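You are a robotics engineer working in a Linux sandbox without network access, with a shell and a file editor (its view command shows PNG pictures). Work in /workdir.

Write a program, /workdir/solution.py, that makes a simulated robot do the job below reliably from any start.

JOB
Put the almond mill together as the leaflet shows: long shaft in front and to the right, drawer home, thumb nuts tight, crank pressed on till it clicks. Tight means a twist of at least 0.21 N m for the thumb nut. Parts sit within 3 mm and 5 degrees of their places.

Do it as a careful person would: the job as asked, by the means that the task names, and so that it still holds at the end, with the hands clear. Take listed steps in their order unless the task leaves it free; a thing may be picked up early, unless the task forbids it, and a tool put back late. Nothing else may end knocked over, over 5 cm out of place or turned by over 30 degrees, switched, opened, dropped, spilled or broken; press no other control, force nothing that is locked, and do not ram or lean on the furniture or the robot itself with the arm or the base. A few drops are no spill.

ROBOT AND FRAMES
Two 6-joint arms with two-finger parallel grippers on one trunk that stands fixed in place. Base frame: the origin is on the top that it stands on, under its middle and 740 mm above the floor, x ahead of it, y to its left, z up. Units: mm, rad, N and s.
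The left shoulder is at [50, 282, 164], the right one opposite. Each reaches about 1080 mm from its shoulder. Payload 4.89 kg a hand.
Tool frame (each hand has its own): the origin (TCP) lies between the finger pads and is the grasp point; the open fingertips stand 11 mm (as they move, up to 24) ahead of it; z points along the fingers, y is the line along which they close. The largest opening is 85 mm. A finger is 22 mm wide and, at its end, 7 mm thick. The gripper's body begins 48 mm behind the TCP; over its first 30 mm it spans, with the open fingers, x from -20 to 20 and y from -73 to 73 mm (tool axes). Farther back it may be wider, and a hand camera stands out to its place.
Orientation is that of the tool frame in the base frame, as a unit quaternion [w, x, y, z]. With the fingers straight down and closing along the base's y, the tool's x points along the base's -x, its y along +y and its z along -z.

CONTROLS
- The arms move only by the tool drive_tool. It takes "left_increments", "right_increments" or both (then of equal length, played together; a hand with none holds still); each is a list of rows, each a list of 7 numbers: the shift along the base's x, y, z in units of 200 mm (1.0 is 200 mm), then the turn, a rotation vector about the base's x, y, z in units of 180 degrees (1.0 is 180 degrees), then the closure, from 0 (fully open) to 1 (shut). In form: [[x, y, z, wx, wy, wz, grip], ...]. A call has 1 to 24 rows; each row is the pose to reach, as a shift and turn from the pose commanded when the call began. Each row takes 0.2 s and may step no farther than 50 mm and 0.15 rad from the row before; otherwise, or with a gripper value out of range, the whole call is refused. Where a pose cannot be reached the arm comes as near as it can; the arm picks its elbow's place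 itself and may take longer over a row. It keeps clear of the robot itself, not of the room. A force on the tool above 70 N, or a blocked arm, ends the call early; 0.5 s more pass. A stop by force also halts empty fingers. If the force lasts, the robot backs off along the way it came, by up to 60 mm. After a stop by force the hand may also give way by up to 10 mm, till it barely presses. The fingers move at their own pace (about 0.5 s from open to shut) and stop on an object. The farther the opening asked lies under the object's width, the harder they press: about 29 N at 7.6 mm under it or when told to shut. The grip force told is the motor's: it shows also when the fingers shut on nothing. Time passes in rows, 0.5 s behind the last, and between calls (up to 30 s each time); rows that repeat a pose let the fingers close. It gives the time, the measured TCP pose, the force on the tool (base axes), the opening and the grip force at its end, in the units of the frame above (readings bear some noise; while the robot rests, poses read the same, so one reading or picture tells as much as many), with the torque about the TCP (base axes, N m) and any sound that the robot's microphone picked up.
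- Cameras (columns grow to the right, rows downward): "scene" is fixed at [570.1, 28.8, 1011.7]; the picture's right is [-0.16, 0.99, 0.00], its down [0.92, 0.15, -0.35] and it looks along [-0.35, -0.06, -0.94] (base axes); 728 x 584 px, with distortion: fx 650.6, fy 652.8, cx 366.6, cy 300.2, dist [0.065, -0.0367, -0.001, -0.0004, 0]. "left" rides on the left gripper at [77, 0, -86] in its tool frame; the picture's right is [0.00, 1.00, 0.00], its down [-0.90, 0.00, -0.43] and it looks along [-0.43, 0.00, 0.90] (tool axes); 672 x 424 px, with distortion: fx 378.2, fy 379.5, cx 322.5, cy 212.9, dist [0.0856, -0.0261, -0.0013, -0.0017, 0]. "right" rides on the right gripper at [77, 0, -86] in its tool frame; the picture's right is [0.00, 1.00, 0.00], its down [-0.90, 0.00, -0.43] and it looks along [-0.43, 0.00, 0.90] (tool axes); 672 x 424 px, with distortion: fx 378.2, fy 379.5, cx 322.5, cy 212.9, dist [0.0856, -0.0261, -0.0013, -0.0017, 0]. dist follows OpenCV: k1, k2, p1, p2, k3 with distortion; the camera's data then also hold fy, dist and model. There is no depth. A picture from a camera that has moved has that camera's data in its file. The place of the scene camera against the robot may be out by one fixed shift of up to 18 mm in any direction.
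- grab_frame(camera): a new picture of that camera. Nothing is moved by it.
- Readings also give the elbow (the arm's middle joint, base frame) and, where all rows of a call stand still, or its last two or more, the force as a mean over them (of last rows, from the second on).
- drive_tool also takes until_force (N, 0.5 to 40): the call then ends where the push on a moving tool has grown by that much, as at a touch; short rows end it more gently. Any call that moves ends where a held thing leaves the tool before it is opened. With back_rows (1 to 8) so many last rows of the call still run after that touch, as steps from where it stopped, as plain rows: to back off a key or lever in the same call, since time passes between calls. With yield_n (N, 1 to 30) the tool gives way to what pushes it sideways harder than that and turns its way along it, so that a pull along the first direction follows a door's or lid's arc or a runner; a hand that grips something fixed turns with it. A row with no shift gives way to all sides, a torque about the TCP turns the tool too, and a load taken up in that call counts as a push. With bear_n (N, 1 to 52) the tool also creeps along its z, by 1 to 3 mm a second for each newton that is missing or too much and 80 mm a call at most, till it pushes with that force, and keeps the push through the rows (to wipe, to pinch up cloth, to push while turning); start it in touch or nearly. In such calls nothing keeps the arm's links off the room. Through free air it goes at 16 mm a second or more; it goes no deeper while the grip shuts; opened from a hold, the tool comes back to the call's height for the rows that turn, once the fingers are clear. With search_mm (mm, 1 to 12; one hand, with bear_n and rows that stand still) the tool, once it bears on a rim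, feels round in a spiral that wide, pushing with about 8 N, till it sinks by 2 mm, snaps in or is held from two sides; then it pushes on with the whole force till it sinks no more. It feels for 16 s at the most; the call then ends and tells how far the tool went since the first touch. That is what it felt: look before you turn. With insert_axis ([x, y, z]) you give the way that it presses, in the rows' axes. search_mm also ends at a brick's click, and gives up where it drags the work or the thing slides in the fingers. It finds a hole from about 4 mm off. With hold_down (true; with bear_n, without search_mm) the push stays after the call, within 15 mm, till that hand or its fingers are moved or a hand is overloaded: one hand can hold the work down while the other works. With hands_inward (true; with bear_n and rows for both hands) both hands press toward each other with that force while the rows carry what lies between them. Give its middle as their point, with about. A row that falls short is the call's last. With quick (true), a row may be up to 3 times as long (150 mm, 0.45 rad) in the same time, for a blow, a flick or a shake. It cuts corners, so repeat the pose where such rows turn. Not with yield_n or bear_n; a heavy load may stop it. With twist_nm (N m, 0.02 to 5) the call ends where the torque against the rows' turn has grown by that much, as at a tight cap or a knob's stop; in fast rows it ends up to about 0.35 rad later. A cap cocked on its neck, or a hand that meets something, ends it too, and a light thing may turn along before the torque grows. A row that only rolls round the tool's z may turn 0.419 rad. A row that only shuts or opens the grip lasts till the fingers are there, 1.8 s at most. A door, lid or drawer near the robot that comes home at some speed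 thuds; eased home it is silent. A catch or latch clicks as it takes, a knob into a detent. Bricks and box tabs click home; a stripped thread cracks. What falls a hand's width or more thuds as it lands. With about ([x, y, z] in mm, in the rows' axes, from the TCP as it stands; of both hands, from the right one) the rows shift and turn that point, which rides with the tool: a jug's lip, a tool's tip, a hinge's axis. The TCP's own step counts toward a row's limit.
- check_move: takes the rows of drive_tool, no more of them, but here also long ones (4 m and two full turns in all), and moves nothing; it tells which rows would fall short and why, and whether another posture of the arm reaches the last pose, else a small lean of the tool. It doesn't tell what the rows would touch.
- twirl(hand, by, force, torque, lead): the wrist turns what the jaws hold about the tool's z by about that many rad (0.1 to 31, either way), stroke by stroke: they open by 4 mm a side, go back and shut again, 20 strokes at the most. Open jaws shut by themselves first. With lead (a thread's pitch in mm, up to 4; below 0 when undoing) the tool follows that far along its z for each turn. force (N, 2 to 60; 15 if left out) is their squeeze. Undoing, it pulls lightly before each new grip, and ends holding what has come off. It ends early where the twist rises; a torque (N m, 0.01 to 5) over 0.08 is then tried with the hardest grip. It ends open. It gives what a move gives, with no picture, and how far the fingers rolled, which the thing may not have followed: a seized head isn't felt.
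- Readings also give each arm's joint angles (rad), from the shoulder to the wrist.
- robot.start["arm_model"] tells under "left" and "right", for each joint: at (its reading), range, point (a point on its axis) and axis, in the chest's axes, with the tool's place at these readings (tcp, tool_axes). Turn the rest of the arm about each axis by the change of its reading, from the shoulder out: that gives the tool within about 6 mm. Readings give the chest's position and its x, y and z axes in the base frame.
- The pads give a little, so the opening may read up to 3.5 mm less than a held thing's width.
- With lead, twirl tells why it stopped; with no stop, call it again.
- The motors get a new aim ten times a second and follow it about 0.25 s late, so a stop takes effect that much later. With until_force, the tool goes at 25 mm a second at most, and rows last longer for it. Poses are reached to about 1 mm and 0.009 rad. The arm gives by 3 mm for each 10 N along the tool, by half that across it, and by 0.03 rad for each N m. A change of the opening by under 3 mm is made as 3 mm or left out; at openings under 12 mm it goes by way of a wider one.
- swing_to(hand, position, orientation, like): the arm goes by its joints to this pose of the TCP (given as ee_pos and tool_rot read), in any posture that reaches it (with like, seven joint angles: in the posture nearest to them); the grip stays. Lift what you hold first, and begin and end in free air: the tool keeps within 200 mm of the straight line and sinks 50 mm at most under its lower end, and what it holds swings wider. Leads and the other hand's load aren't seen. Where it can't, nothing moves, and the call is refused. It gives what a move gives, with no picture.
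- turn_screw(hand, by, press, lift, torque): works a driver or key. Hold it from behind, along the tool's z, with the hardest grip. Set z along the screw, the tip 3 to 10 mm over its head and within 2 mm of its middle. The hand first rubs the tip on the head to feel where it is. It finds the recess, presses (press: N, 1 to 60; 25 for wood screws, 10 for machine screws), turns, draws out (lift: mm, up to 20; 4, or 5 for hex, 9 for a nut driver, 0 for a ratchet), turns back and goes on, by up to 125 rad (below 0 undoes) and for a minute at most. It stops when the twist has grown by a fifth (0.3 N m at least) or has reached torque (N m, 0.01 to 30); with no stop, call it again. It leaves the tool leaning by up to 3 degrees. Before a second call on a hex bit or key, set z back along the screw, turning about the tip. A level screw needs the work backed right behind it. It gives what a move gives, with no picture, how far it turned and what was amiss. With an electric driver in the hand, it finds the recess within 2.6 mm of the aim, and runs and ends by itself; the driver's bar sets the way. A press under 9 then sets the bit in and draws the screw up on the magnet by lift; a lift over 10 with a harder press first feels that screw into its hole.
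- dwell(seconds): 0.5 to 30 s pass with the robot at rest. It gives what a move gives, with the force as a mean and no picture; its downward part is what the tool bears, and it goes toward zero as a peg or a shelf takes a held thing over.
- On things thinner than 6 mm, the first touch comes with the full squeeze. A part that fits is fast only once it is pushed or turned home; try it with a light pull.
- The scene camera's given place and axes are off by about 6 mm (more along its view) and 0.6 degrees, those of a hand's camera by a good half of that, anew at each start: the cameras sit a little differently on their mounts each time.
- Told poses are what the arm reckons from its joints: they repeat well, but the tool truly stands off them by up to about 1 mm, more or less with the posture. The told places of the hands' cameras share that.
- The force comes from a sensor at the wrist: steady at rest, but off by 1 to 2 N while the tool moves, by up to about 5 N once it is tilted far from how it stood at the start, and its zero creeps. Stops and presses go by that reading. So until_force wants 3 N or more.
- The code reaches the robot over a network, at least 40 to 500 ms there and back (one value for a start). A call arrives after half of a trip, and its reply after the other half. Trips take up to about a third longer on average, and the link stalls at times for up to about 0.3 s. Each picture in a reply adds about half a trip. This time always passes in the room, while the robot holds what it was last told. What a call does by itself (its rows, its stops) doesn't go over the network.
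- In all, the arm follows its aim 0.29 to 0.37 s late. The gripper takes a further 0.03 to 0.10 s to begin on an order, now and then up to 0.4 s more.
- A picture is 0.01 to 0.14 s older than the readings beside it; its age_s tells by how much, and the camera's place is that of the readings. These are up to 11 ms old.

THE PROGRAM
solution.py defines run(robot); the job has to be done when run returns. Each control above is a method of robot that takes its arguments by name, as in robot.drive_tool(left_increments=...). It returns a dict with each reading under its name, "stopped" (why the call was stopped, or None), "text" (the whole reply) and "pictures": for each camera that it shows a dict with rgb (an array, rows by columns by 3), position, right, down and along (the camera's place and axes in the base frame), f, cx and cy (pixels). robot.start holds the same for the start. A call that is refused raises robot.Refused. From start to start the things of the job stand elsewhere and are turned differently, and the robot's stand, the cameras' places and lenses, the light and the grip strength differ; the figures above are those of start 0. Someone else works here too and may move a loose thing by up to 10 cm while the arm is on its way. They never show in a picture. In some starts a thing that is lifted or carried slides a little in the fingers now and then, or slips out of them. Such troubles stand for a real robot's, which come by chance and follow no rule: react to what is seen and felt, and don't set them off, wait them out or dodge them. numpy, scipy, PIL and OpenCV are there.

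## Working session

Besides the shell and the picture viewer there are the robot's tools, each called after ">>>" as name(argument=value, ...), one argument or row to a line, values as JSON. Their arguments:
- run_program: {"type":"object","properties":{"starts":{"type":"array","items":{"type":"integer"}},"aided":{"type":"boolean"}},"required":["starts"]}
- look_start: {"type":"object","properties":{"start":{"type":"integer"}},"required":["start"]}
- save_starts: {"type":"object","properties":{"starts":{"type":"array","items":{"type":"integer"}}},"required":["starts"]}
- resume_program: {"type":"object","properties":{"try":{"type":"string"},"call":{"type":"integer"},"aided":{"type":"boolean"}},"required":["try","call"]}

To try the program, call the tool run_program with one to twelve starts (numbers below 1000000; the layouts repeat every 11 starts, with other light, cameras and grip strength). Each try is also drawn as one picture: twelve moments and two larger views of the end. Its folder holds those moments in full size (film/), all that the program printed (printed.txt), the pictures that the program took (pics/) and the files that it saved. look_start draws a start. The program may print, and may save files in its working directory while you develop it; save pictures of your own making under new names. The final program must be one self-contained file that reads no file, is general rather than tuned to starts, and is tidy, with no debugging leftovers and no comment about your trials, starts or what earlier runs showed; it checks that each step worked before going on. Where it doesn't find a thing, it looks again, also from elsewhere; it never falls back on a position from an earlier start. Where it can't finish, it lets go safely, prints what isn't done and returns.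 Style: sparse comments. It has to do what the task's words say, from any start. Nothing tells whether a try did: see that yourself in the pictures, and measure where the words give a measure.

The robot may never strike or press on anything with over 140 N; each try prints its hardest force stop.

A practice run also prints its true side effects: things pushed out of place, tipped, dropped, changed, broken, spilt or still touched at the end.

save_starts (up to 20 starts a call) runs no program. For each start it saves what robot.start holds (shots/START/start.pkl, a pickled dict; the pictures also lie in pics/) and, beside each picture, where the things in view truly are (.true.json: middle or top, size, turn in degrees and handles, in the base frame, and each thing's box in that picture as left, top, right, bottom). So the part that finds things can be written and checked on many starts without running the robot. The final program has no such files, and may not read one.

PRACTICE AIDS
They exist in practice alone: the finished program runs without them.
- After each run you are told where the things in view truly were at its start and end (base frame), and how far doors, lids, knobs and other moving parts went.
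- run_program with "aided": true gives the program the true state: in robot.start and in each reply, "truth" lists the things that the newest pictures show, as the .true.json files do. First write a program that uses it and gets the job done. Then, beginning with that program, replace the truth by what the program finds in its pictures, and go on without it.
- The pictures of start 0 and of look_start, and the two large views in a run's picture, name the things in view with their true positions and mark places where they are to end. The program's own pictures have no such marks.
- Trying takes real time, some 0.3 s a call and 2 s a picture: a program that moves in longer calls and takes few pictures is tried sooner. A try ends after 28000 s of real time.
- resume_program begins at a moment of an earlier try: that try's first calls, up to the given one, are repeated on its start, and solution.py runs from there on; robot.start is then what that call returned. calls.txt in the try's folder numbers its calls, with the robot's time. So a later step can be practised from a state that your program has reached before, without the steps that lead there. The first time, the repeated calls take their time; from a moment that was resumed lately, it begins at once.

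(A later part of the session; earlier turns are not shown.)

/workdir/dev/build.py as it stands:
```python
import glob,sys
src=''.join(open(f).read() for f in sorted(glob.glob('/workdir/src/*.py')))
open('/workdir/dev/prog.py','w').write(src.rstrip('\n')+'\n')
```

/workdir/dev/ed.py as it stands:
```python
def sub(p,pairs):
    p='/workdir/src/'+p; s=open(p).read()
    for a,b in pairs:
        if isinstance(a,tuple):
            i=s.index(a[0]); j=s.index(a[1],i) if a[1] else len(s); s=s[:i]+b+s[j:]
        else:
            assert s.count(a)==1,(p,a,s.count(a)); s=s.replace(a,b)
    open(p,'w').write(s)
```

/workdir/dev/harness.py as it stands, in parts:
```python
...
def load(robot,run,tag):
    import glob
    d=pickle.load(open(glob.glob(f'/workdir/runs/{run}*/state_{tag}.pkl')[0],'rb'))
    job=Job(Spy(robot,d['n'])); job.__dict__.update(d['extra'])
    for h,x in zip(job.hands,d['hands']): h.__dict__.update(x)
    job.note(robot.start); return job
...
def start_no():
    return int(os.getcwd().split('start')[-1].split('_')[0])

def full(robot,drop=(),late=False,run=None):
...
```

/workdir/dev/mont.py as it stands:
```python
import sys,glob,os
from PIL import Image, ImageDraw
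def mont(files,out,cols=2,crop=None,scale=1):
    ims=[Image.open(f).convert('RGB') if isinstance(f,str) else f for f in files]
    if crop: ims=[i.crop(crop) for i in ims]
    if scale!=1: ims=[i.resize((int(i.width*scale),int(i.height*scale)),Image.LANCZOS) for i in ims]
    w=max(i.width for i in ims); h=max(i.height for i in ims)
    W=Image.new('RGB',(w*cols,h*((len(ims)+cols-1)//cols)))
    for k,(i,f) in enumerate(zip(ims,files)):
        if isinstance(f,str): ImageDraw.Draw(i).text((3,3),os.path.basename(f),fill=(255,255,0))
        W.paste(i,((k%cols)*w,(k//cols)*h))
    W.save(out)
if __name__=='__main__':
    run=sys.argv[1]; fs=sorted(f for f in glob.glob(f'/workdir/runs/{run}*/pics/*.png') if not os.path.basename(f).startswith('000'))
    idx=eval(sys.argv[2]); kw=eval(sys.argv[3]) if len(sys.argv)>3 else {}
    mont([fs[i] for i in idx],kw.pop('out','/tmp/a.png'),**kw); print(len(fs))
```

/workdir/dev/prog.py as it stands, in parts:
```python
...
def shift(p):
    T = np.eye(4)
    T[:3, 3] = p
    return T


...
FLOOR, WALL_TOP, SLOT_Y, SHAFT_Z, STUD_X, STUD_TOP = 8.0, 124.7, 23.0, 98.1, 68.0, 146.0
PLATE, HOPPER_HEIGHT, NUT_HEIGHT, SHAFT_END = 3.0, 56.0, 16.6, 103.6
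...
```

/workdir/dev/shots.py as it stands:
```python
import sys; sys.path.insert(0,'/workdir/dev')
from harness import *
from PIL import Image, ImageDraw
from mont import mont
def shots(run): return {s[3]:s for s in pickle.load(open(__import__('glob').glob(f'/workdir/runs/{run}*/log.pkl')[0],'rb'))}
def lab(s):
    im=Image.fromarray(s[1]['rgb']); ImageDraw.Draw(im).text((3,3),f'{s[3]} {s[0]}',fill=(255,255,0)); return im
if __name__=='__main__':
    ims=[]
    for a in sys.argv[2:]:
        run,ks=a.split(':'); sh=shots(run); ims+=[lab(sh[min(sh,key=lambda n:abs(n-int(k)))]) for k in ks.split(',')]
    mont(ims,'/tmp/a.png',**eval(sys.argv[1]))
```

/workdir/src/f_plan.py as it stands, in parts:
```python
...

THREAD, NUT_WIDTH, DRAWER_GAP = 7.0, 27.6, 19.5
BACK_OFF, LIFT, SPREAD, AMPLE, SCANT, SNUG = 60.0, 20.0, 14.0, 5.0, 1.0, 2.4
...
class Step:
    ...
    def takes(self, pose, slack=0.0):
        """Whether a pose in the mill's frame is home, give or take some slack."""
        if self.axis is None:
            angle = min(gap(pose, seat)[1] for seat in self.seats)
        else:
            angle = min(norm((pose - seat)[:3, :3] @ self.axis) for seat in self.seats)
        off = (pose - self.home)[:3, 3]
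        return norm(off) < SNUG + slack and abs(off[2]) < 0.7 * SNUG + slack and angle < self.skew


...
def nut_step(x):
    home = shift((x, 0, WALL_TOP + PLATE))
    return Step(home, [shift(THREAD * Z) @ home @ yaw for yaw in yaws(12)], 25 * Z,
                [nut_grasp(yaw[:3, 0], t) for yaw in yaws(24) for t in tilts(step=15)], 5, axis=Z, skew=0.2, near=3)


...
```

```bash
cd /workdir && for d in runs/044_start* runs/046_start*; do s=$(grep -h " seat lid short" $d/log.txt | sed "s/.*seat lid short \([-0-9.]*\) .*/\1/" | head -1); if python3 -c "import sys; sys.exit(0 if '$s' and float('$s')>-0.3 else 1)"; then echo "== $d"; sed -n '/== state crank/,$p' $d/log.txt | grep -v '  mill ' | cut -c1-150 | grep -A30 'plan lid' | head -22; fi; done
```

```text
== runs/044_start45
 404 plan lid left [ 330. -310.  330.] room 5.0 lean 15 15
 404 route 9.799999999999999
 409 glance lid 32.4 [-2.08  0.3  -1.07] 0.1 0.71
 413 glance lid 19.4 [-0.55 -1.26  0.28] 0.3 0.75
 417   held [-0.01 -1.26  0.17] [ 0.61 -0.24 -0.03] 0.75 0.58
 417   base [0.71 0.66 0.4 ] [ 0.   -0.06 -0.45] 0.8
 419   held [-0.07  0.02 -0.09] [-0.24  0.15 -0.04] 0.58 0.6
 419   base [0.67 0.68 0.42] [ 0.   -0.05 -0.46] 0.82
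 421   held [-0.31 -0.37  0.07] [0.1  0.12 0.04] 0.6 0.56
 421   base [0.69 0.72 0.4 ] [ 0.   -0.05 -0.47] 0.79
 423   held [-0.11 -0.24 -0.01] [-0.17  0.25 -0.1 ] 0.56 0.58
 423   base [0.6  0.65 0.4 ] [ 0.   -0.04 -0.4 ] 0.82
 426 seat lid short 1.0 [-0.2   1.24  1.05] [2.1 2.2 1.9]
 429 check lid [ 1.99 -0.4   0.39] [-0.08  0.2  -0.55] 0.65
 429 == state lid call 429 t 848.2
 430 PRINT The almond mill is together.
== runs/044_start48
 377 plan lid left [ 330. -310.  330.] room 5.0 lean 30 30
 382 glance lid 32.3 [-0.8   1.84 -0.82] 0.1 0.62
 386 glance lid 19.6 [0.47 0.77 0.14] 0.1 0.46
 386 lift aside [-15.   -25.98   0.  ]
 390   held [-0.63  1.23  0.06] [-0.29 -0.24  0.08] 0.46 0.76
 390   base [ 1.09 -0.45  0.49] [0.   0.08 0.03] 0.81
 392   held [-0.03  0.02  0.06] [-0.07 -0.15 -0.07] 0.76 0.75
 392   base [ 1.08 -0.45  0.57] [0.   0.08 0.06] 0.83
 396   [396] drive_tool stopped: stopped in row 2 (left hand): it sank and bears again, or is held from two sides; the commanded pose is now the measu
 396   [396] extra {'the left tool went since the first touch': [0.8, -1.6, -2.6]}
 396 seat lid short 1.8 [0.29 1.34 1.76] [-2.2 -1.   1.2]
 399 check lid [-0.68  0.3  -0.21] [-2.04  1.58 -0.43] 0.49
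 399 == state lid call 399 t 764.3
 400 PRINT The almond mill is together.
== runs/044_start49
 461 plan lid left [ 330. -310.  330.] room 5.0 lean 15 15
 465 glance lid 32.3 [1.72 2.93 0.16] 0.1 0.83
 469 glance lid 19.6 [1.7  1.25 0.07] 0.0 0.72
 472   held [ 0.12 -0.42  0.03] [ 0.26 -0.16 -0.33] 0.72 0.74
 472   base [0.04 0.53 0.3 ] [-0.   -0.01  0.3 ] 0.57
 474   held [-0.82 -0.32  1.36] [ 0.13  0.8  -2.36] 0.74 0.73
 474   base [0.49 0.45 0.47] [-0.   -0.01  0.26] 0.6
 476   held [ 0.01  0.42 -0.16] [-0.13 -0.36 -0.11] 0.73 0.73
 476   base [0.3  0.43 0.36] [-0.   -0.    0.27] 0.63
 479 seat lid short 0.0 [ 0.23  0.04 -0.03] [-1.2 -0.6  0.3]
 482 check lid [ 0.99 -0.56 -0.17] [0.86 0.09 0.12] 0.9
 482 == state lid call 482 t 1069.6
 483 PRINT The almond mill is together.
== runs/044_start55
 555 plan lid right [330. 310. 330.] room 5.0 lean 0 0
 559 glance lid 32.8 [-0.08  0.99 -0.41] 0.1 0.81
 563 glance lid 19.5 [ 0.34  0.45 -0.14] 0.1 0.74
 566   held [-0.4   0.43  0.64] [-0.16  0.18 -0.06] 0.74 0.7
 566   base [1.48 0.14 0.11] [ 0.   -0.1  -0.75] 0.71
 568   held [-0.01 -0.28  0.25] [-0.14 -0.5  -0.01] 0.7 0.74
 568   base [1.53 0.2  0.14] [ 0.   -0.1  -0.69] 0.65
 570   held [ 0.15 -0.2   0.21] [-0.12 -0.25  0.12] 0.74 0.79
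 570   base [1.52 0.14 0.11] [ 0.   -0.09 -0.74] 0.69
 572   held [-0.37 -0.14  0.26] [-0.2  -0.22  0.02] 0.79 0.78
 572   base [1.53 0.04 0.07] [ 0.   -0.11 -0.81] 0.67
 575 seat lid short 2.7 [ 0.7  -0.3   2.68] [ 1.5  0.7 -0.2]
 578 check lid [ 2.01 -0.37 -0.82] [ 0.09  0.13 -1.3 ] 0.71
 578 == state lid call 578 t 978.2
 579 PRINT The almond mill is together.
== runs/046_start58
 423 plan lid right [330. 310. 330.] room 5.0 lean 15 15
 426 glance lid 35.1 [-1.25 -0.29 -0.73] 0.2 0.84
 430 glance lid 19.5 [-1.37 -0.48 -0.03] 0.0 0.77
 433   held [-0.87  0.23  1.25] [ 0.29 -0.23  1.84] 0.77 0.75
 433   base [1.27 0.63 0.21] [-0.   -0.01 -0.57] 0.84
 435   held [ 0.11  0.   -0.03] [0.11 0.16 0.01] 0.75 0.75
 435   base [1.25 0.42 0.28] [-0.   -0.02 -0.61] 0.84
 438 seat lid short 2.6 [ 0.14 -0.97  2.57] [-0.8 -0.1  1.2]
 441   base [1.3  0.34 0.23] [ 0.   -0.04 -0.48] 0.8
 444   base [1.03 1.25 0.22] [ 0.    0.02 -0.45] 0.72
 446   base [1.13 0.26 0.05] [ 0.   -0.01 -0.03] 0.73
 446 check lid [-0.23 -0.32 -0.4 ] [ 0.2  -0.32  0.02] 0.66
 446 == state lid call 446 t 861.4
 447 PRINT The almond mill is together.
== runs/046_start60
 718 plan lid left [ 330. -310.  330.] room 5.0 lean 15 15
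 722 glance lid 32.3 [1.55 2.55 0.42] 0.0 0.81
 726 glance lid 19.5 [ 1.29  0.91 -0.07] 0.1 0.73
 729   held [-0.2  -1.16  0.02] [ 0.45  0.05 -0.25] 0.73 0.71
 729   base [0.76 0.84 0.32] [ 0.   -0.    0.27] 0.4
 731   held [ 0.22 -0.12  0.17] [ 0.09 -0.05 -0.09] 0.71 0.72
 731   base [0.88 0.63 0.08] [-0.    0.06 -0.39] 0.32
 733   held [ 0.16 -0.02  0.2 ] [ 0.06  0.09 -0.19] 0.72 0.71
 733   base [ 0.69 -0.29  0.03] [ 0.    0.04 -0.17] 0.34
 735   held [-0.31  0.03  0.18] [ 0.12  0.31 -0.2 ] 0.71 0.69
 735   base [ 0.54  0.35 -0.03] [-0.    0.01 -0.31] 0.35
 738 seat lid short 3.0 [0.26 1.61 3.  ] [ 2.1 -0.2  0.3]
 741   base [0.46 0.84 0.21] [ 0.   -0.03  0.17] 0.46
 744   base [1.17 1.12 0.07] [ 0.   -0.02  0.02] 0.67
 746   base [ 0.99  0.96 -0.03] [0.   0.04 0.14] 0.85
 746 check lid [0.55 0.79 0.65] [-0.09 -0.26 -0.36] 0.67
 746 == state lid call 746 t 1368.2
 747 PRINT The almond mill is together.
== runs/046_start66
 502 plan lid right [330. 310. 330.] room 5.0 lean 0 0
 506 glance lid 32.9 [-0.36 -0.04  0.19] 0.1 0.82
 510 glance lid 19.6 [-0.31  0.54 -0.28] 0.0 0.76
 513   held [-0.44 -0.32  0.48] [-0.07 -0.04 -0.08] 0.76 0.78
 513   base [0.9  0.23 0.27] [-0.   -0.02 -0.05] 0.69
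 515   held [-0.05 -0.14  0.19] [-0.29 -0.12  0.03] 0.78 0.79
 515   base [0.63 0.16 0.09] [-0.   -0.02  0.03] 0.61
 518 seat lid short 1.8 [ 0.5  -0.7   1.77] [ 1.1 -0.9  1. ]
 521   base [1.07 0.1  0.39] [-0.   -0.06 -0.4 ] 0.81
 524   base [0.43 0.69 0.13] [ 0.    0.01 -0.27] 0.78
 526   base [0.92 0.58 0.09] [ 0.    0.   -0.02] 0.7
 526 check lid [-0.23 -0.02 -0.27] [ 0.23 -0.3   0.03] 0.7
 526 == state lid call 526 t 1042.1
 527 PRINT The almond mill is together.
```

```bash
cd /workdir && python3 - <<'EOF'
import sys; sys.path.insert(0,'dev')
from ed import sub
sub('f_plan.py',[("THREAD, NUT_WIDTH, DRAWER_GAP = 7.0, 27.6, 19.5","NUT_Z, THREAD, NUT_WIDTH, DRAWER_GAP = 128.9, 6.4, 27.6, 19.5"),
 ("home = shift((x, 0, WALL_TOP + PLATE))","home = shift((x, 0, NUT_Z))"),
 ("abs(off[2]) < 0.7 * SNUG + slack","off[2] < 0.75 * SNUG + slack")])
EOF
python3 dev/build.py; cat dev/driver_inject.py; sed -n '/== state second_nut/,/== state crank/p' runs/046_start61/log.txt | grep -v '  mill \|press' | cut -c1-170 | head -40
```

```text
import sys; sys.path.insert(0,'/workdir/dev')
from harness import full
def run(robot):
    full(robot,['hopper','first nut','second nut','crank','lid'])
 466 == state second_nut call 466 t 788.1
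 466 plan crank left [ 350. -490.  440.] room 4.5 lean 20 35
 469 PRINT Trying again: the left arm has no free way.
 476 spot crank [  64.74 -245.58    9.  ] 3 (array([  65.32, -244.62,    9.  ]), 0, -0.0) 0.84
 476 plan crank left [ 350. -490.  440.] room 4.5 lean 20 35
 477 PRINT Trying again: the left arm has no free way.
 484 spot crank [  65.32 -244.62    9.  ] 3 (array([  65.13, -244.67,    9.  ]), 0, -0.0) 0.84
 484 plan crank right [330. 310. 330.] room 4.6 lean 20 ('spot', array([  49.5, -165.2]), 0)
 487 glance crank 32.4 [-0.19  0.44 -0.16] 0.2 0.82
 491 glance crank 17.9 [-0.51 -0.16  0.16] 0.4 0.75
 503 spot crank [  20. -195.    9.] 3 (array([  18.94, -194.23,    9.  ]), 0, -0.0) 0.91
 503 plan crank right [330. 310. 330.] room 5.0 lean 10 40
 506 glance crank 19.1 [-0.43 -0.34  0.29] 0.2 0.66
 510 glance crank 0.0 [3.74 6.29 0.01] 1.0 0.07
 510 PRINT Trying again: the fingers missed the crank.
 518 spot crank [  18.6  -194.66    9.29] 3 (array([  50.14, -282.87,    9.  ]), 0, 0.0) 0.79
 525 spot crank [  50.14 -282.87    9.  ] 3 (array([  50.1 , -282.44,    9.  ]), 0, 0.0) 0.8
 525 plan crank right [330. 310. 330.] room 4.6 lean 30 ('spot', array([  79.8, -209.5]), 0)
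 529 glance crank 18.9 [0.37 0.66 0.  ] 0.2 0.75
 533 glance crank 5.5 [-0.33 -0.09  0.06] 0.2 0.81
 533 lift aside [ 0. 30.  0.]
 545 spot crank [  50. -180.    9.] 3 (array([  49.16, -180.59,    9.  ]), 0, -0.0) 0.82
 545 plan crank right [330. 310. 330.] room 2.7 lean 40 5
 548 glance crank 20.0 [-0.29 -0.33  0.29] 0.3 0.77
 552 glance crank 5.5 [-0.06  0.55  0.03] 0.5 0.68
 556   held [0.57 0.71 0.3 ] [-0.15  0.38  0.14] 0.68 0.72
 556   base [0.   0.28 0.29] [ 0.   -0.06  0.46] 0.51
 558   held [ 0.09 -0.29  0.04] [-0.09 -0.1  -0.04] 0.72 0.73
 558   base [-0.18  0.72  0.27] [ 0.   -0.04  0.22] 0.51
 560   held [ 0.14 -0.07  0.08] [-0.09 -0.03  0.01] 0.73 0.7
 560   base [0.03 0.32 0.32] [ 0.   -0.05  0.47] 0.57
 562   held [0.04 0.05 0.08] [-0.1  -0.08  0.21] 0.7 0.67
 562   base [0.05 0.79 0.3 ] [ 0.   -0.03  0.26] 0.48
 565 seat crank short 0.1 [ 0.44 -0.29 -0.26] [-0.5 -2.6 -0.1]
 569   [569] extra {'heard': 'snap'}
 573   base [-0.28  0.04 -0.06] [-0.   -0.01 -0.03] 0.75
 575   base [-0.18 -0.31  0.06] [-0.    0.01  0.26] 0.77
 577   base [-0.29 -0.16  0.03] [-0.    0.01  0.14] 0.63
 577 check crank [-0.55  0.1   0.18] [-133.73   -0.06   -0.21] 0.79
 577 == state crank call 577 t 1126.5
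```

```bash
cd /workdir && ls start0/pics; ls shots/1/pics; python3 - <<'EOF'
from PIL import Image
import glob,json
best=None
for f in glob.glob('/workdir/shots/*/pics/*.true.json'):
    for t in json.load(open(f))['things']:
        if t['name']=='leaflet' and 'box' in t:
            b=t['box']; a=(b[2]-b[0])*(b[3]-b[1])
            if best is None or a>best[0]: best=(a,f,b)
print(best)
EOF
ls /tmp/*.png pics | head -40
```

```text
000_left.json
000_left.png
000_right.json
000_right.png
000_scene.json
000_scene.png
000_left.json
000_left.png
000_left.true.json
000_right.json
000_right.png
000_right.true.json
000_scene.json
000_scene.png
000_scene.true.json
(194590, '/workdir/shots/18/pics/000_right.true.json', [68, 23, 678, 342])
/tmp/a.png
/tmp/b.png
/tmp/m0.png
/tmp/m1.png
/tmp/m2.png
/tmp/m3.png
/tmp/m4.png

pics:
```

View /workdir/shots/18/pics/000_right.png

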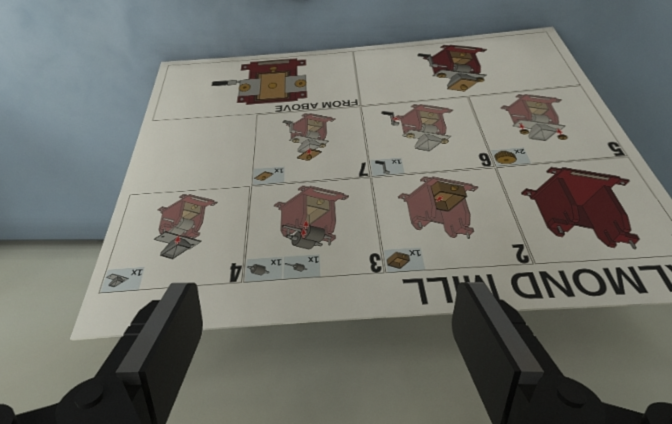

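```bash
cd /workdir && cat > dev/driver_inject.py <<'EOF'
import sys; sys.path.insert(0,'/workdir/dev')
from harness import full,start_no
SETS=[['drawer','hopper','second nut','lid'],['short roller','first nut','crank','lid'],['long roller','hopper','first nut','crank']]
def run(robot):
    full(robot,SETS[start_no()%3])
EOF
cp dev/driver_inject.py solution.py
```

```text
(no output)
```

>>> run_program(
  starts=[23,25,28,30,32,33],
)

```text
start 23: the program ran to its end; ended at 656 s after 218 calls; force stops 0; side effects: none; picture: runs/047_start23/film.png
truly, at the start (base frame, mm): flour drawer middle [88.0, 171.0, 21.0], turned -90.0 degrees; short shaft roller middle [278.0, -147.0, 30.0], turned -10.0 degrees; long shaft roller middle [191.0, -152.0, 30.0], turned 4.0 degrees; mill hopper middle [290.0, 158.0, 28.0], turned -155.0 degrees; hopper lid middle [216.0, 338.0, 17.0], turned -122.0 degrees; thumb nut middle [-2.0, -77.0, 9.0], turned -88.0 degrees; thumb nut middle [47.0, -84.0, 9.0], turned -101.0 degrees; mill crank middle [62.0, -278.0, 9.0], turned -21.0 degrees; leaflet middle [499.0, 94.0, 133.0], turned -91.0 degrees; roller rest middle [237.0, -138.0, 7.0], turned -102.0 degrees
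truly, at the end (base frame, mm): flour drawer middle [139.0, 17.0, 49.0], turned -36.0 degrees; short shaft roller middle [278.0, -147.0, 30.0], turned -10.0 degrees; long shaft roller middle [191.0, -152.0, 30.0], turned 4.0 degrees; mill hopper middle [290.0, 158.0, 28.0], turned -155.0 degrees; hopper lid middle [216.0, 338.0, 17.0], turned -122.0 degrees; thumb nut middle [-2.0, -77.0, 9.0], turned -88.0 degrees; thumb nut middle [47.0, -84.0, 9.0], turned -101.0 degrees; mill crank middle [62.0, -278.0, 9.0], turned -21.0 degrees; leaflet middle [499.0, 94.0, 133.0], turned -91.0 degrees; roller rest middle [237.0, -138.0, 7.0], turned -102.0 degrees; gun barrel middle [280.0, -580.0, 45.0], turned -90.0 degrees; round nozzle middle [175.0, -524.0, 22.0], turned -90.0 degrees; nozzle block middle [175.0, -560.0, 11.0], turned -90.0 degrees
Trying again: the drawer slipped out of the hand.
Trying again: no hand has room to take the drawer.
Trying again: no hand has room to take the drawer.
Trying again: no hand has room to take the drawer.
Trying again: no hand has room to take the drawer.
Trying again: no hand has room to take the drawer.
Trying again: no hand has room to take the drawer.
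Trying again: no hand has room to take the drawer.
Trying again: no hand has room to take the drawer.
Trying again: no hand has room to take the drawer.
Trying again: no hand has room to take the drawer.
Trying again: no hand has room to take the drawer.
Stopped: the drawer could not be put in.
Not done: drawer, long roller, short roller, hopper, first nut, second nut, crank, lid.

start 25: the program ran to its end; ended at 1073 s after 567 calls; force stops 0; side effects: none; picture: runs/047_start25/film.png
truly, at the start (base frame, mm): flour drawer middle [316.0, -81.0, 21.0], turned 80.0 degrees; short shaft roller middle [61.0, 232.0, 30.0], turned 172.0 degrees; long shaft roller middle [148.0, 241.0, 30.0], turned -174.0 degrees; mill hopper middle [41.0, -168.0, 28.0], turned 104.0 degrees; hopper lid middle [243.0, -233.0, 17.0], turned -13.0 degrees; thumb nut middle [187.0, -78.0, 9.0], turned 29.0 degrees; thumb nut middle [300.0, 84.0, 9.0], turned -28.0 degrees; mill crank middle [316.0, 263.0, 9.0], turned 167.0 degrees
truly, at the end (base frame, mm): flour drawer middle [145.0, 39.0, 29.0], turned 90.0 degrees; short shaft roller middle [112.0, 40.0, 98.0], turned 180.0 degrees; long shaft roller middle [158.0, 62.0, 98.0], turned 0.0 degrees; mill hopper middle [135.0, 40.0, 153.0], turned 90.0 degrees; hopper lid middle [135.0, 40.0, 191.0], turned 90.0 degrees; thumb nut middle [135.0, -28.0, 137.0], turned 115.0 degrees; thumb nut middle [135.0, 108.0, 137.0], turned 37.0 degrees; mill crank middle [157.0, 159.0, 68.0], turned -179.0 degrees; roller rest middle [103.0, 225.0, 7.0], turned 80.0 degrees
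Trying again: the short roller slipped out of the hand.
Trying again: the hopper is not where it was.
Trying again: the first nut slipped out of the hand.
Trying again: the first nut slipped out of the hand.
Trying again: the crank slipped out of the hand.
Trying again: the lid slipped out of the hand.
The almond mill is together.

start 28: the program ran to its end; ended at 954 s after 346 calls; force stops 0; side effects: none; picture: runs/047_start28/film.png
truly, at the start (base frame, mm): flour drawer middle [34.0, 127.0, 21.0], turned -92.0 degrees; short shaft roller middle [271.0, -194.0, 30.0], turned -3.0 degrees; long shaft roller middle [185.0, -211.0, 30.0], turned 12.0 degrees; mill hopper middle [341.0, 305.0, 28.0], turned 138.0 degrees; hopper lid middle [84.0, 261.0, 17.0], turned 86.0 degrees; thumb nut middle [164.0, -49.0, 9.0], turned -115.0 degrees; thumb nut middle [80.0, -150.0, 9.0], turned -122.0 degrees; mill crank middle [66.0, -246.0, 9.0], turned 1.0 degrees; leaflet middle [449.0, -38.0, 133.0], turned -92.0 degrees
truly, at the end (base frame, mm): flour drawer middle [205.0, 62.0, 29.0], turned -90.0 degrees; short shaft roller middle [238.0, 59.0, 98.0], turned 0.0 degrees; long shaft roller middle [192.0, 37.0, 98.0], turned 180.0 degrees; mill hopper middle [215.0, 60.0, 153.0], turned -90.0 degrees; hopper lid middle [84.0, 261.0, 17.0], turned 86.0 degrees; thumb nut middle [164.0, -49.0, 9.0], turned -115.0 degrees; thumb nut middle [204.0, 98.0, 138.0], turned 129.0 degrees; mill crank middle [66.0, -246.0, 9.0], turned 1.0 degrees; roller rest middle [229.0, -191.0, 7.0], turned -94.0 degrees; gun barrel middle [280.0, -530.0, 45.0], turned -90.0 degrees; round nozzle middle [175.0, -474.0, 22.0], turned -90.0 degrees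; leaflet middle [449.0, -38.0, 133.0], turned -92.0 degrees; nozzle block middle [175.0, -510.0, 11.0], turned -90.0 degrees
Trying again: the short roller slipped out of the hand.
Trying again: the first nut slipped out of the hand.
Trying again: the first nut is not where it was.
Trying again: no hand has room to take the first nut.
Trying again: no hand has room to take the first nut.
Trying again: no hand has room to take the first nut.
Trying again: no hand has room to take the first nut.
Trying again: no hand has room to take the first nut.
Trying again: no hand has room to take the first nut.
Trying again: no hand has room to take the first nut.
Trying again: no hand has room to take the first nut.
Trying again: no hand has room to take the first nut.
Trying again: no hand has room to take the first nut.
Stopped: the first nut could not be put in.
Not done: first nut, second nut, crank, lid.

start 30: the program ran to its end; ended at 695 s after 279 calls; force stops 0; side effects: none; picture: runs/047_start30/film.png
truly, at the start (base frame, mm): flour drawer middle [110.0, 135.0, 21.0], turned -79.0 degrees; short shaft roller middle [332.0, -192.0, 30.0], turned -2.0 degrees; long shaft roller middle [247.0, -210.0, 30.0], turned 13.0 degrees; mill hopper middle [274.0, 242.0, 28.0], turned 84.0 degrees; thumb nut middle [147.0, -224.0, 9.0], turned -22.0 degrees; thumb nut middle [103.0, -103.0, 9.0], turned 102.0 degrees; mill crank middle [140.0, -305.0, 9.0], turned -26.0 degrees; leaflet middle [515.0, 70.0, 133.0], turned -91.0 degrees; roller rest middle [290.0, -189.0, 7.0], turned -93.0 degrees
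truly, at the end (base frame, mm): flour drawer middle [205.0, 10.0, 29.0], turned -90.0 degrees; short shaft roller middle [237.0, 10.0, 98.0], turned 180.0 degrees; long shaft roller middle [192.0, -13.0, 98.0], turned 1.0 degrees; mill hopper middle [214.0, 11.0, 153.0], turned -90.0 degrees; thumb nut middle [147.0, -224.0, 9.0], turned -22.0 degrees; thumb nut middle [40.0, -300.0, 14.0], turned -116.0 degrees; mill crank middle [140.0, -305.0, 9.0], turned -26.0 degrees; roller rest middle [290.0, -189.0, 7.0], turned -93.0 degrees; leaflet middle [515.0, 70.0, 133.0], turned -91.0 degrees; gun barrel middle [280.0, -580.0, 45.0], turned -90.0 degrees; round nozzle middle [175.0, -524.0, 22.0], turned -90.0 degrees; nozzle block middle [175.0, -560.0, 11.0], turned -90.0 degrees
Trying again: the drawer slipped out of the hand.
Trying again: the hopper slipped out of the hand.
Trying again: the first nut slipped out of the hand.
Trying again: no hand has room to take the first nut.
Trying again: no hand has room to take the first nut.
Trying again: no hand has room to take the first nut.
Trying again: no hand has room to take the first nut.
Trying again: no hand has room to take the first nut.
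Trying again: no hand has room to take the first nut.
Trying again: no hand has room to take the first nut.
Trying again: no hand has room to take the first nut.
Trying again: no hand has room to take the first nut.
Trying again: no hand has room to take the first nut.
Trying again: no hand has room to take the first nut.
Stopped: the first nut could not be put in.
Not done: first nut, second nut, crank, lid.

start 32: the program ran to its end; ended at 1012 s after 510 calls; force stops 0; side effects: none; picture: runs/047_start32/film.png
truly, at the start (base frame, mm): flour drawer middle [63.0, 124.0, 21.0], turned -67.0 degrees; short shaft roller middle [309.0, -141.0, 30.0], turned -5.0 degrees; long shaft roller middle [223.0, -154.0, 30.0], turned 9.0 degrees; mill hopper middle [300.0, 169.0, 28.0], turned 141.0 degrees; hopper lid middle [114.0, 271.0, 17.0], turned -148.0 degrees; thumb nut middle [52.0, -61.0, 9.0], turned -99.0 degrees; thumb nut middle [118.0, -121.0, 9.0], turned -77.0 degrees; mill crank middle [74.0, -263.0, 9.0], turned -29.0 degrees; leaflet middle [527.0, 53.0, 133.0], turned -89.0 degrees; roller rest middle [267.0, -136.0, 7.0], turned -96.0 degrees
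truly, at the end (base frame, mm): flour drawer middle [205.0, 10.0, 29.0], turned -90.0 degrees; short shaft roller middle [237.0, 11.0, 98.0], turned -1.0 degrees; long shaft roller middle [192.0, -13.0, 98.0], turned 180.0 degrees; mill hopper middle [215.0, 10.0, 153.0], turned 90.0 degrees; hopper lid middle [215.0, 10.0, 191.0], turned -90.0 degrees; thumb nut middle [215.0, 78.0, 137.0], turned -27.0 degrees; thumb nut middle [215.0, -58.0, 137.0], turned -35.0 degrees; mill crank middle [192.0, -110.0, 68.0], turned 180.0 degrees; roller rest middle [267.0, -136.0, 7.0], turned -96.0 degrees; gun barrel middle [280.0, -580.0, 45.0], turned -90.0 degrees; round nozzle middle [175.0, -524.0, 22.0], turned -90.0 degrees; leaflet middle [546.0, 54.0, 133.0], turned -92.0 degrees; nozzle block middle [175.0, -560.0, 11.0], turned -90.0 degrees; star nozzle middle [175.0, -596.0, 22.0], turned -90.0 degrees
Trying again: the long roller slipped out of the hand.
Trying again: the hopper slipped out of the hand.
Trying again: the first nut slipped out of the hand.
Trying again: the second nut is not where it was.
Trying again: the crank slipped out of the hand.
The almond mill is together.

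start 33: the program ran to its end; ended at 1250 s after 577 calls; force stops 0; side effects: none; picture: runs/047_start33/film.png
truly, at the start (base frame, mm): flour drawer middle [267.0, -94.0, 21.0], turned 100.0 degrees; short shaft roller middle [34.0, 247.0, 30.0], turned 153.0 degrees; long shaft roller middle [119.0, 228.0, 30.0], turned 167.0 degrees; mill hopper middle [61.0, -168.0, 28.0], turned 105.0 degrees; hopper lid middle [314.0, -273.0, 17.0], turned 142.0 degrees; thumb nut middle [320.0, 62.0, 9.0], turned 126.0 degrees; thumb nut middle [285.0, 195.0, 9.0], turned 103.0 degrees; mill crank middle [259.0, 302.0, 9.0], turned -179.0 degrees
truly, at the end (base frame, mm): flour drawer middle [146.0, 40.0, 29.0], turned 91.0 degrees; long shaft roller middle [158.0, 62.0, 98.0], turned 0.0 degrees; mill hopper middle [134.0, 40.0, 153.0], turned 90.0 degrees; hopper lid middle [134.0, 40.0, 191.0], turned -89.0 degrees; thumb nut middle [135.0, -28.0, 137.0], turned -170.0 degrees; thumb nut middle [135.0, 108.0, 137.0], turned -113.0 degrees; mill crank middle [158.0, 160.0, 68.0], turned -2.0 degrees; roller rest middle [71.0, 227.0, 7.0], turned 62.0 degrees
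Trying again: the drawer slipped out of the hand.
Trying again: the hopper slipped out of the hand.
Trying again: the second nut slipped out of the hand.
Trying again: the fingers missed the lid.
Trying again: the lid slipped out of the hand.
The almond mill is together.
```

```bash
cd /workdir && cp dev/solution_safe.py solution.py; for s in 23 28 30; do echo == $s; grep -n -A14 'INJECT' runs/047_start$s/log.txt | grep -v '  mill' | tail -16 | cut -c1-170; done; sed -n 1,58p src/c_arm.py; ls runs/047_start23/film
```

```text
== 23
== 28
--
91: 178 INJECT first nut 39 44
92- 182 PRINT Trying again: the first nut slipped out of the hand.
93- 191 spot first nut [207.7  109.06 182.12] 3 (array([201.08,  96.08, 140.01]), 79, 126.7) 0.47
94- 197 spot first nut [201.08  96.08 140.01] 3 (array([116.34, -32.55,  13.6 ]), 90, 0.0) 0.52
95- 197 plan first nut right [330. 310. 330.] room 5.0 lean 15 ('spot', array([  56.7 , -135.06]), 90)
96- 202 glance first nut 42.0 [2.85 4.64 0.02] 17.8 0.12
97- 202 PRINT Trying again: the first nut is not where it was.
98- 208 spot first nut [116.34 -32.55  13.6 ] 3 None 0
99- 215 spot first nut [  60. -110.   20.] 3 None 0
100- 222 spot first nut [214.84  59.19 139.98] 3 (array([206.55,  96.04, 140.05]), 46, 129.0) 0.5
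101- 228 spot first nut [206.55  96.04 140.05] 3 (array([205.82,  95.55, 140.05]), 48, 128.7) 0.46
102- 228 PRINT Trying again: no hand has room to take the first nut.
103- 235 spot first nut [205.82  95.55 140.05] 3 (array([206.78, 100.44, 139.81]), 51, 128.1) 0.48
104- 241 spot first nut [206.78 100.44 139.81] 3 (array([206.7 ,  99.54, 139.92]), 49, 128.4) 0.46
105- 241 PRINT Trying again: no hand has room to take the first nut.
== 30
26-  54 glance drawer 18.0 [0.43 0.6  0.98] 0.0 0.64
27-  58 glance drawer 4.0 [ 0.86 -0.09 -0.39] 0.5 0.58
28-  61   held [-0.28  0.04  0.21] [-0.43 -0.72 -0.18] 0.58 0.56
30-  63   held [ 0.05 -0.21  0.04] [0.16 0.05 0.  ] 0.56 0.62
32-  65   held [-0.05 -0.38  0.05] [ 0.11  0.13 -0.05] 0.62 0.61
--
77: 145 INJECT hopper 13 28
78- 147   [147] extra {'heard': 'thud'}
79- 148 PRINT Trying again: the hopper slipped out of the hand.
80- 155 spot hopper [276.16 152.27  18.51] 3 (array([276.6 , 161.52,  27.9 ]), 0, -0.0) 0.88
81- 155 plan hopper left [ 330. -310.  330.] room 5.0 lean 0 0
82- 158 glance hopper 70.4 [0.89 0.88 0.6 ] 0.1 0.72
83- 162 glance hopper 56.1 [1.64 0.48 0.02] 0.3 0.67
84- 165   held [-0.13 -1.4   6.1 ] [ 0.33  0.45 -0.  ] 0.67 0.62
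86- 167   held [-0.17 -0.35  0.19] [-0.27 -0.16 -0.21] 0.62 0.76
88- 170 seat hopper short 1.1 [-0.68 -0.19  1.08] [ 0.  -0.4 -0.8]
# ---------------------------------------------------------------- the arms

INWARD = {'left': -1, 'right': 1}
JOINT_LOW = np.array([-2.96, -1.65, 0.04, -1.15, -2.96, -3.05])
JOINT_HIGH = np.array([2.96, 1.95, 2.86, 4.76, 2.96, 3.05])
UPPER_ARM, FOREARM, SIDE_STEP, WRIST, HAND = 425.0, 392.0, 134.0, 100.0, 242.0
OPEN = 85.0
DOWN = turn(PI * Y)
CAMERA = frame((77, 0, -86), Y, (-0.903, 0, -0.43), (-0.43, 0, 0.903))


def shoulder(hand):
    return np.array([60.0, -420.0 * INWARD[hand], 164.0])


def links(hand, joints):
    """For rows of six joint angles: the arm's links as (from, to, radius), and the tool poses."""
    s, q = INWARD[hand], np.atleast_2d(joints)[:, :, None]
    ahead = np.cos(q[:, 0]) * X + s * np.sin(q[:, 0]) * Y
    side = s * np.cross(Z, ahead)
    base = shoulder(hand) + 0 * ahead
    elbow = base + UPPER_ARM * (np.sin(q[:, 1]) * ahead + np.cos(q[:, 1]) * Z)
    fore = q[:, 1] + q[:, 2]
    wrist1 = elbow + FOREARM * (np.sin(fore) * ahead + np.cos(fore) * Z) + 7 * side
    wrist2 = wrist1 + (SIDE_STEP - 7) * side
    pitch = fore - q[:, 3]
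    neck = np.cos(pitch) * ahead - np.sin(pitch) * Z
    wrist3 = wrist2 + WRIST * neck
    z = np.cos(q[:, 4]) * side - np.sin(q[:, 4]) * (np.sin(pitch) * ahead + np.cos(pitch) * Z)
    x = -np.cos(q[:, 5]) * neck - s * np.sin(q[:, 5]) * np.cross(z, neck)
    tools = np.tile(np.eye(4), (len(q), 1, 1))
    tools[:, :3] = np.stack([x, np.cross(z, x), z, wrist3 + HAND * z], -1)
    return [(base - 164 * Z, base - 140 * Z, 76), (base - 140 * Z, base + 20 * Z, 64), (base, base + 152 * side, 62),
            (base + 138 * side, elbow + 138 * side, 46), (elbow, elbow + 152 * side, 62), (elbow + 7 * side, wrist1, 42),
            (wrist1 - 20 * side, wrist2, 43), (wrist2 - 20 * neck, wrist3, 43), (wrist3 - 20 * z, wrist3 + 135 * z, 42)], tools


def tool_at(hand, joints):
    return links(hand, joints)[1][0]


def arm_shape(hand, joints):
    rods = []
    for k, (a, b, radius) in enumerate(links(hand, joints)[0]):
        end = 0.8 * radius * unit(b[0] - a[0])
        rods.append(Rod('robot', a[0] - end * (k > 1), b[0] + end * (0 < k < 8), radius - 1))
    return Shape(rods)


def reach(hand, tool):
    """The joint angles for a tool pose, elbow up and wrist unflipped; None if out of range."""
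    s, z = INWARD[hand], tool[:3, 2]
    w = tool[:3, 3] - HAND * z - shoulder(hand)
    square = w[0] ** 2 + w[1] ** 2 - SIDE_STEP ** 2
    if square < 50 ** 2:
        return None
    out = np.sqrt(square)
    pan = (np.arctan2(w[1], w[0]) - np.arctan2(s * SIDE_STEP, out) + PI) % (2 * PI) - PI
00_0s.png
01_22s.png
02_53s.png
03_88s.png
04_120s.png
05_165s.png
06_199s.png
07_269s.png
08_344s.png
09_430s.png
10_538s.png
11_656s.png
```

```bash
cd /workdir && tail -12 runs/047_start23/log.txt | cut -c1-170; grep -A10 'INJECT' runs/047_start23/log.txt | cut -c1-170;  grep -A12 'INJECT first nut' runs/047_start30/log.txt | cut -c1-170; python3 dev/shots.py "dict(cols=3,scale=0.75)" 047_start23:$(grep 'spot drawer' runs/047_start23/log.txt | head -1 | awk '{print $1-4","$1-2","$1}') 047_start28:224,226,228 047_start30:$(grep 'spot first nut' runs/047_start30/log.txt | tail -1 | awk '{print $1-4","$1-2","$1}')
```

```text
  File "/workdir/dev/prog.py", line 1889, in run
    job.install(name)
    ~~~~~~~~~~~^^^^^^
  File "/workdir/dev/harness.py", line 50, in ins
    def ins(self,name): inst(self,name); save(self,name.replace(' ','_'))
                        ~~~~^^^^^^^^^^^
  File "/workdir/dev/prog.py", line 1873, in install
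    raise Failed(f'the {name} could not be put in')
prog.Failed: the drawer could not be put in

 217 PRINT Stopped: the drawer could not be put in.
 218 PRINT Not done: drawer, long roller, short roller, hopper, first nut, second nut, crank, lid.
```

```bash
cd /workdir && sed -n '/== state survey/,$p' runs/047_start23/log.txt | head -24 | cut -c1-170; sed -n '/== state hopper/,$p' runs/047_start30/log.txt | head -24 | cut -c1-170; cat dev/shots.py
```

```text
  30 == state survey call 30 t 81.8
  30 plan drawer left [ 330. -310.  330.] room 5.0 lean 0 0
  33 glance drawer 16.7 [-0.26  0.    0.32] 0.1 0.69
  37 glance drawer 4.0 [0.46 0.28 0.1 ] 0.2 0.63
  39   [39] drive_tool stopped: stopped in row 12 (left hand): the held thing left the tool; the commanded pose is now the measured one
  39 PRINT Trying again: the drawer slipped out of the hand.
  46 spot drawer [184.81   9.77  29.47] 3 (array([139.26,  16.05,  51.35]), 90, 10.5) 0.65
  53 spot drawer [139.26  16.05  51.35] 3 (array([139.31,  16.27,  48.92]), 91, 7.5) 0.64
  55 ends drawer [1.46 0.  ]
  55 PRINT Trying again: no hand has room to take the drawer.
  62 spot drawer [138.7   15.29  48.47] 3 (array([157.98,  11.16,  49.37]), 90, 8.4) 0.6
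  68 spot drawer [157.98  11.16  49.37] 3 (array([139.02,  15.61,  50.19]), 90, 9.0) 0.6
  70 ends drawer [0. 0.]
  72 ends drawer [1.43 0.  ]
  72 PRINT Trying again: no hand has room to take the drawer.
  79 spot drawer [138.2   15.88  51.43] 3 (array([138.54,  15.63,  49.02]), 90, 7.9) 0.62
  85 spot drawer [138.54  15.63  49.02] 3 (array([139.2 ,  16.03,  49.05]), 89, 7.5) 0.59
  88 ends drawer [0.56 0.  ]
  88 PRINT Trying again: no hand has room to take the drawer.
  96 spot drawer [139.21  14.22  49.29] 3 (array([139.06,  16.26,  48.61]), 90, 7.7) 0.71
 102 spot drawer [139.06  16.26  48.61] 3 (array([139.2 ,  16.15,  50.52]), 90, 9.3) 0.64
 104 ends drawer [0.6 0. ]
 104 PRINT Trying again: no hand has room to take the drawer.
 111 spot drawer [140.68  15.76  50.76] 3 (array([138.92,  16.25,  48.72]), 90, 7.4) 0.65
 177 == state hopper call 177 t 382.1
 177 plan first nut right [330. 310. 330.] room 5.0 lean 0 0
 181 glance first nut 41.6 [0.73 0.09 1.06] 0.0 0.76
 185 glance first nut 27.3 [-0.06  0.    0.13] 0.0 0.85
 187   [187] drive_tool stopped: stopped in row 6 (right hand): the held thing left the tool; the commanded pose is now the measured one
 187   [187] extra {'heard': 'thud'}
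 187 PRINT Trying again: the first nut slipped out of the hand.
 193 spot first nut [105.23 -97.52  18.1 ] 3 (array([  46.3 , -288.91,   15.1 ]), 77, 1.4) 0.39
 199 spot first nut [  46.3  -288.91   15.1 ] 3 (array([  40.8 , -299.18,   13.6 ]), 90, 0.0) 0.75
 199 PRINT Trying again: no hand has room to take the first nut.
 206 spot first nut [  40.8  -299.18   13.6 ] 3 (array([  40.74, -299.13,   13.6 ]), 90, -0.0) 0.78
 206 PRINT Trying again: no hand has room to take the first nut.
 212 spot first nut [  40.74 -299.13   13.6 ] 3 (array([  40.67, -299.  ,   13.6 ]), 90, -0.0) 0.84
 212 PRINT Trying again: no hand has room to take the first nut.
 218 spot first nut [  40.67 -299.     13.6 ] 3 (array([  40.38, -298.84,   13.6 ]), 90, -0.0) 0.77
 218 PRINT Trying again: no hand has room to take the first nut.
 224 spot first nut [  40.38 -298.84   13.6 ] 3 (array([  40.59, -298.96,   13.6 ]), 90, -0.0) 0.72
 230 spot first nut [  40.59 -298.96   13.6 ] 3 (array([  40.72, -299.28,   13.6 ]), 90, 0.0) 0.73
 230 PRINT Trying again: no hand has room to take the first nut.
 236 spot first nut [  40.72 -299.28   13.6 ] 3 (array([  40.69, -298.92,   13.6 ]), 90, 0.0) 0.71
 242 spot first nut [  40.69 -298.92   13.6 ] 3 (array([  40.78, -298.86,   13.6 ]), 90, 0.0) 0.75
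 242 PRINT Trying again: no hand has room to take the first nut.
 248 spot first nut [  40.78 -298.86   13.6 ] 3 (array([  40.65, -298.92,   13.6 ]), 90, -0.0) 0.69
 254 spot first nut [  40.65 -298.92   13.6 ] 3 (array([  40.74, -299.1 ,   13.6 ]), 90, 0.0) 0.71
import sys; sys.path.insert(0,'/workdir/dev')
from harness import *
from PIL import Image, ImageDraw
from mont import mont
def shots(run): return {s[3]:s for s in pickle.load(open(__import__('glob').glob(f'/workdir/runs/{run}*/log.pkl')[0],'rb'))}
def lab(s):
    im=Image.fromarray(s[1]['rgb']); ImageDraw.Draw(im).text((3,3),f'{s[3]} {s[0]}',fill=(255,255,0)); return im
if __name__=='__main__':
    ims=[]
    for a in sys.argv[2:]:
        run,ks=a.split(':'); sh=shots(run); ims+=[lab(sh[min(sh,key=lambda n:abs(n-int(k)))]) for k in ks.split(',')]
    mont(ims,'/tmp/a.png',**eval(sys.argv[1]))
```

```bash
cd /workdir && python3 dev/shots.py "dict(cols=3,scale=0.75)" 047_start23:49,51,53 047_start28:224,226,228 047_start30:195,197,199
```

```text
(no output)
```

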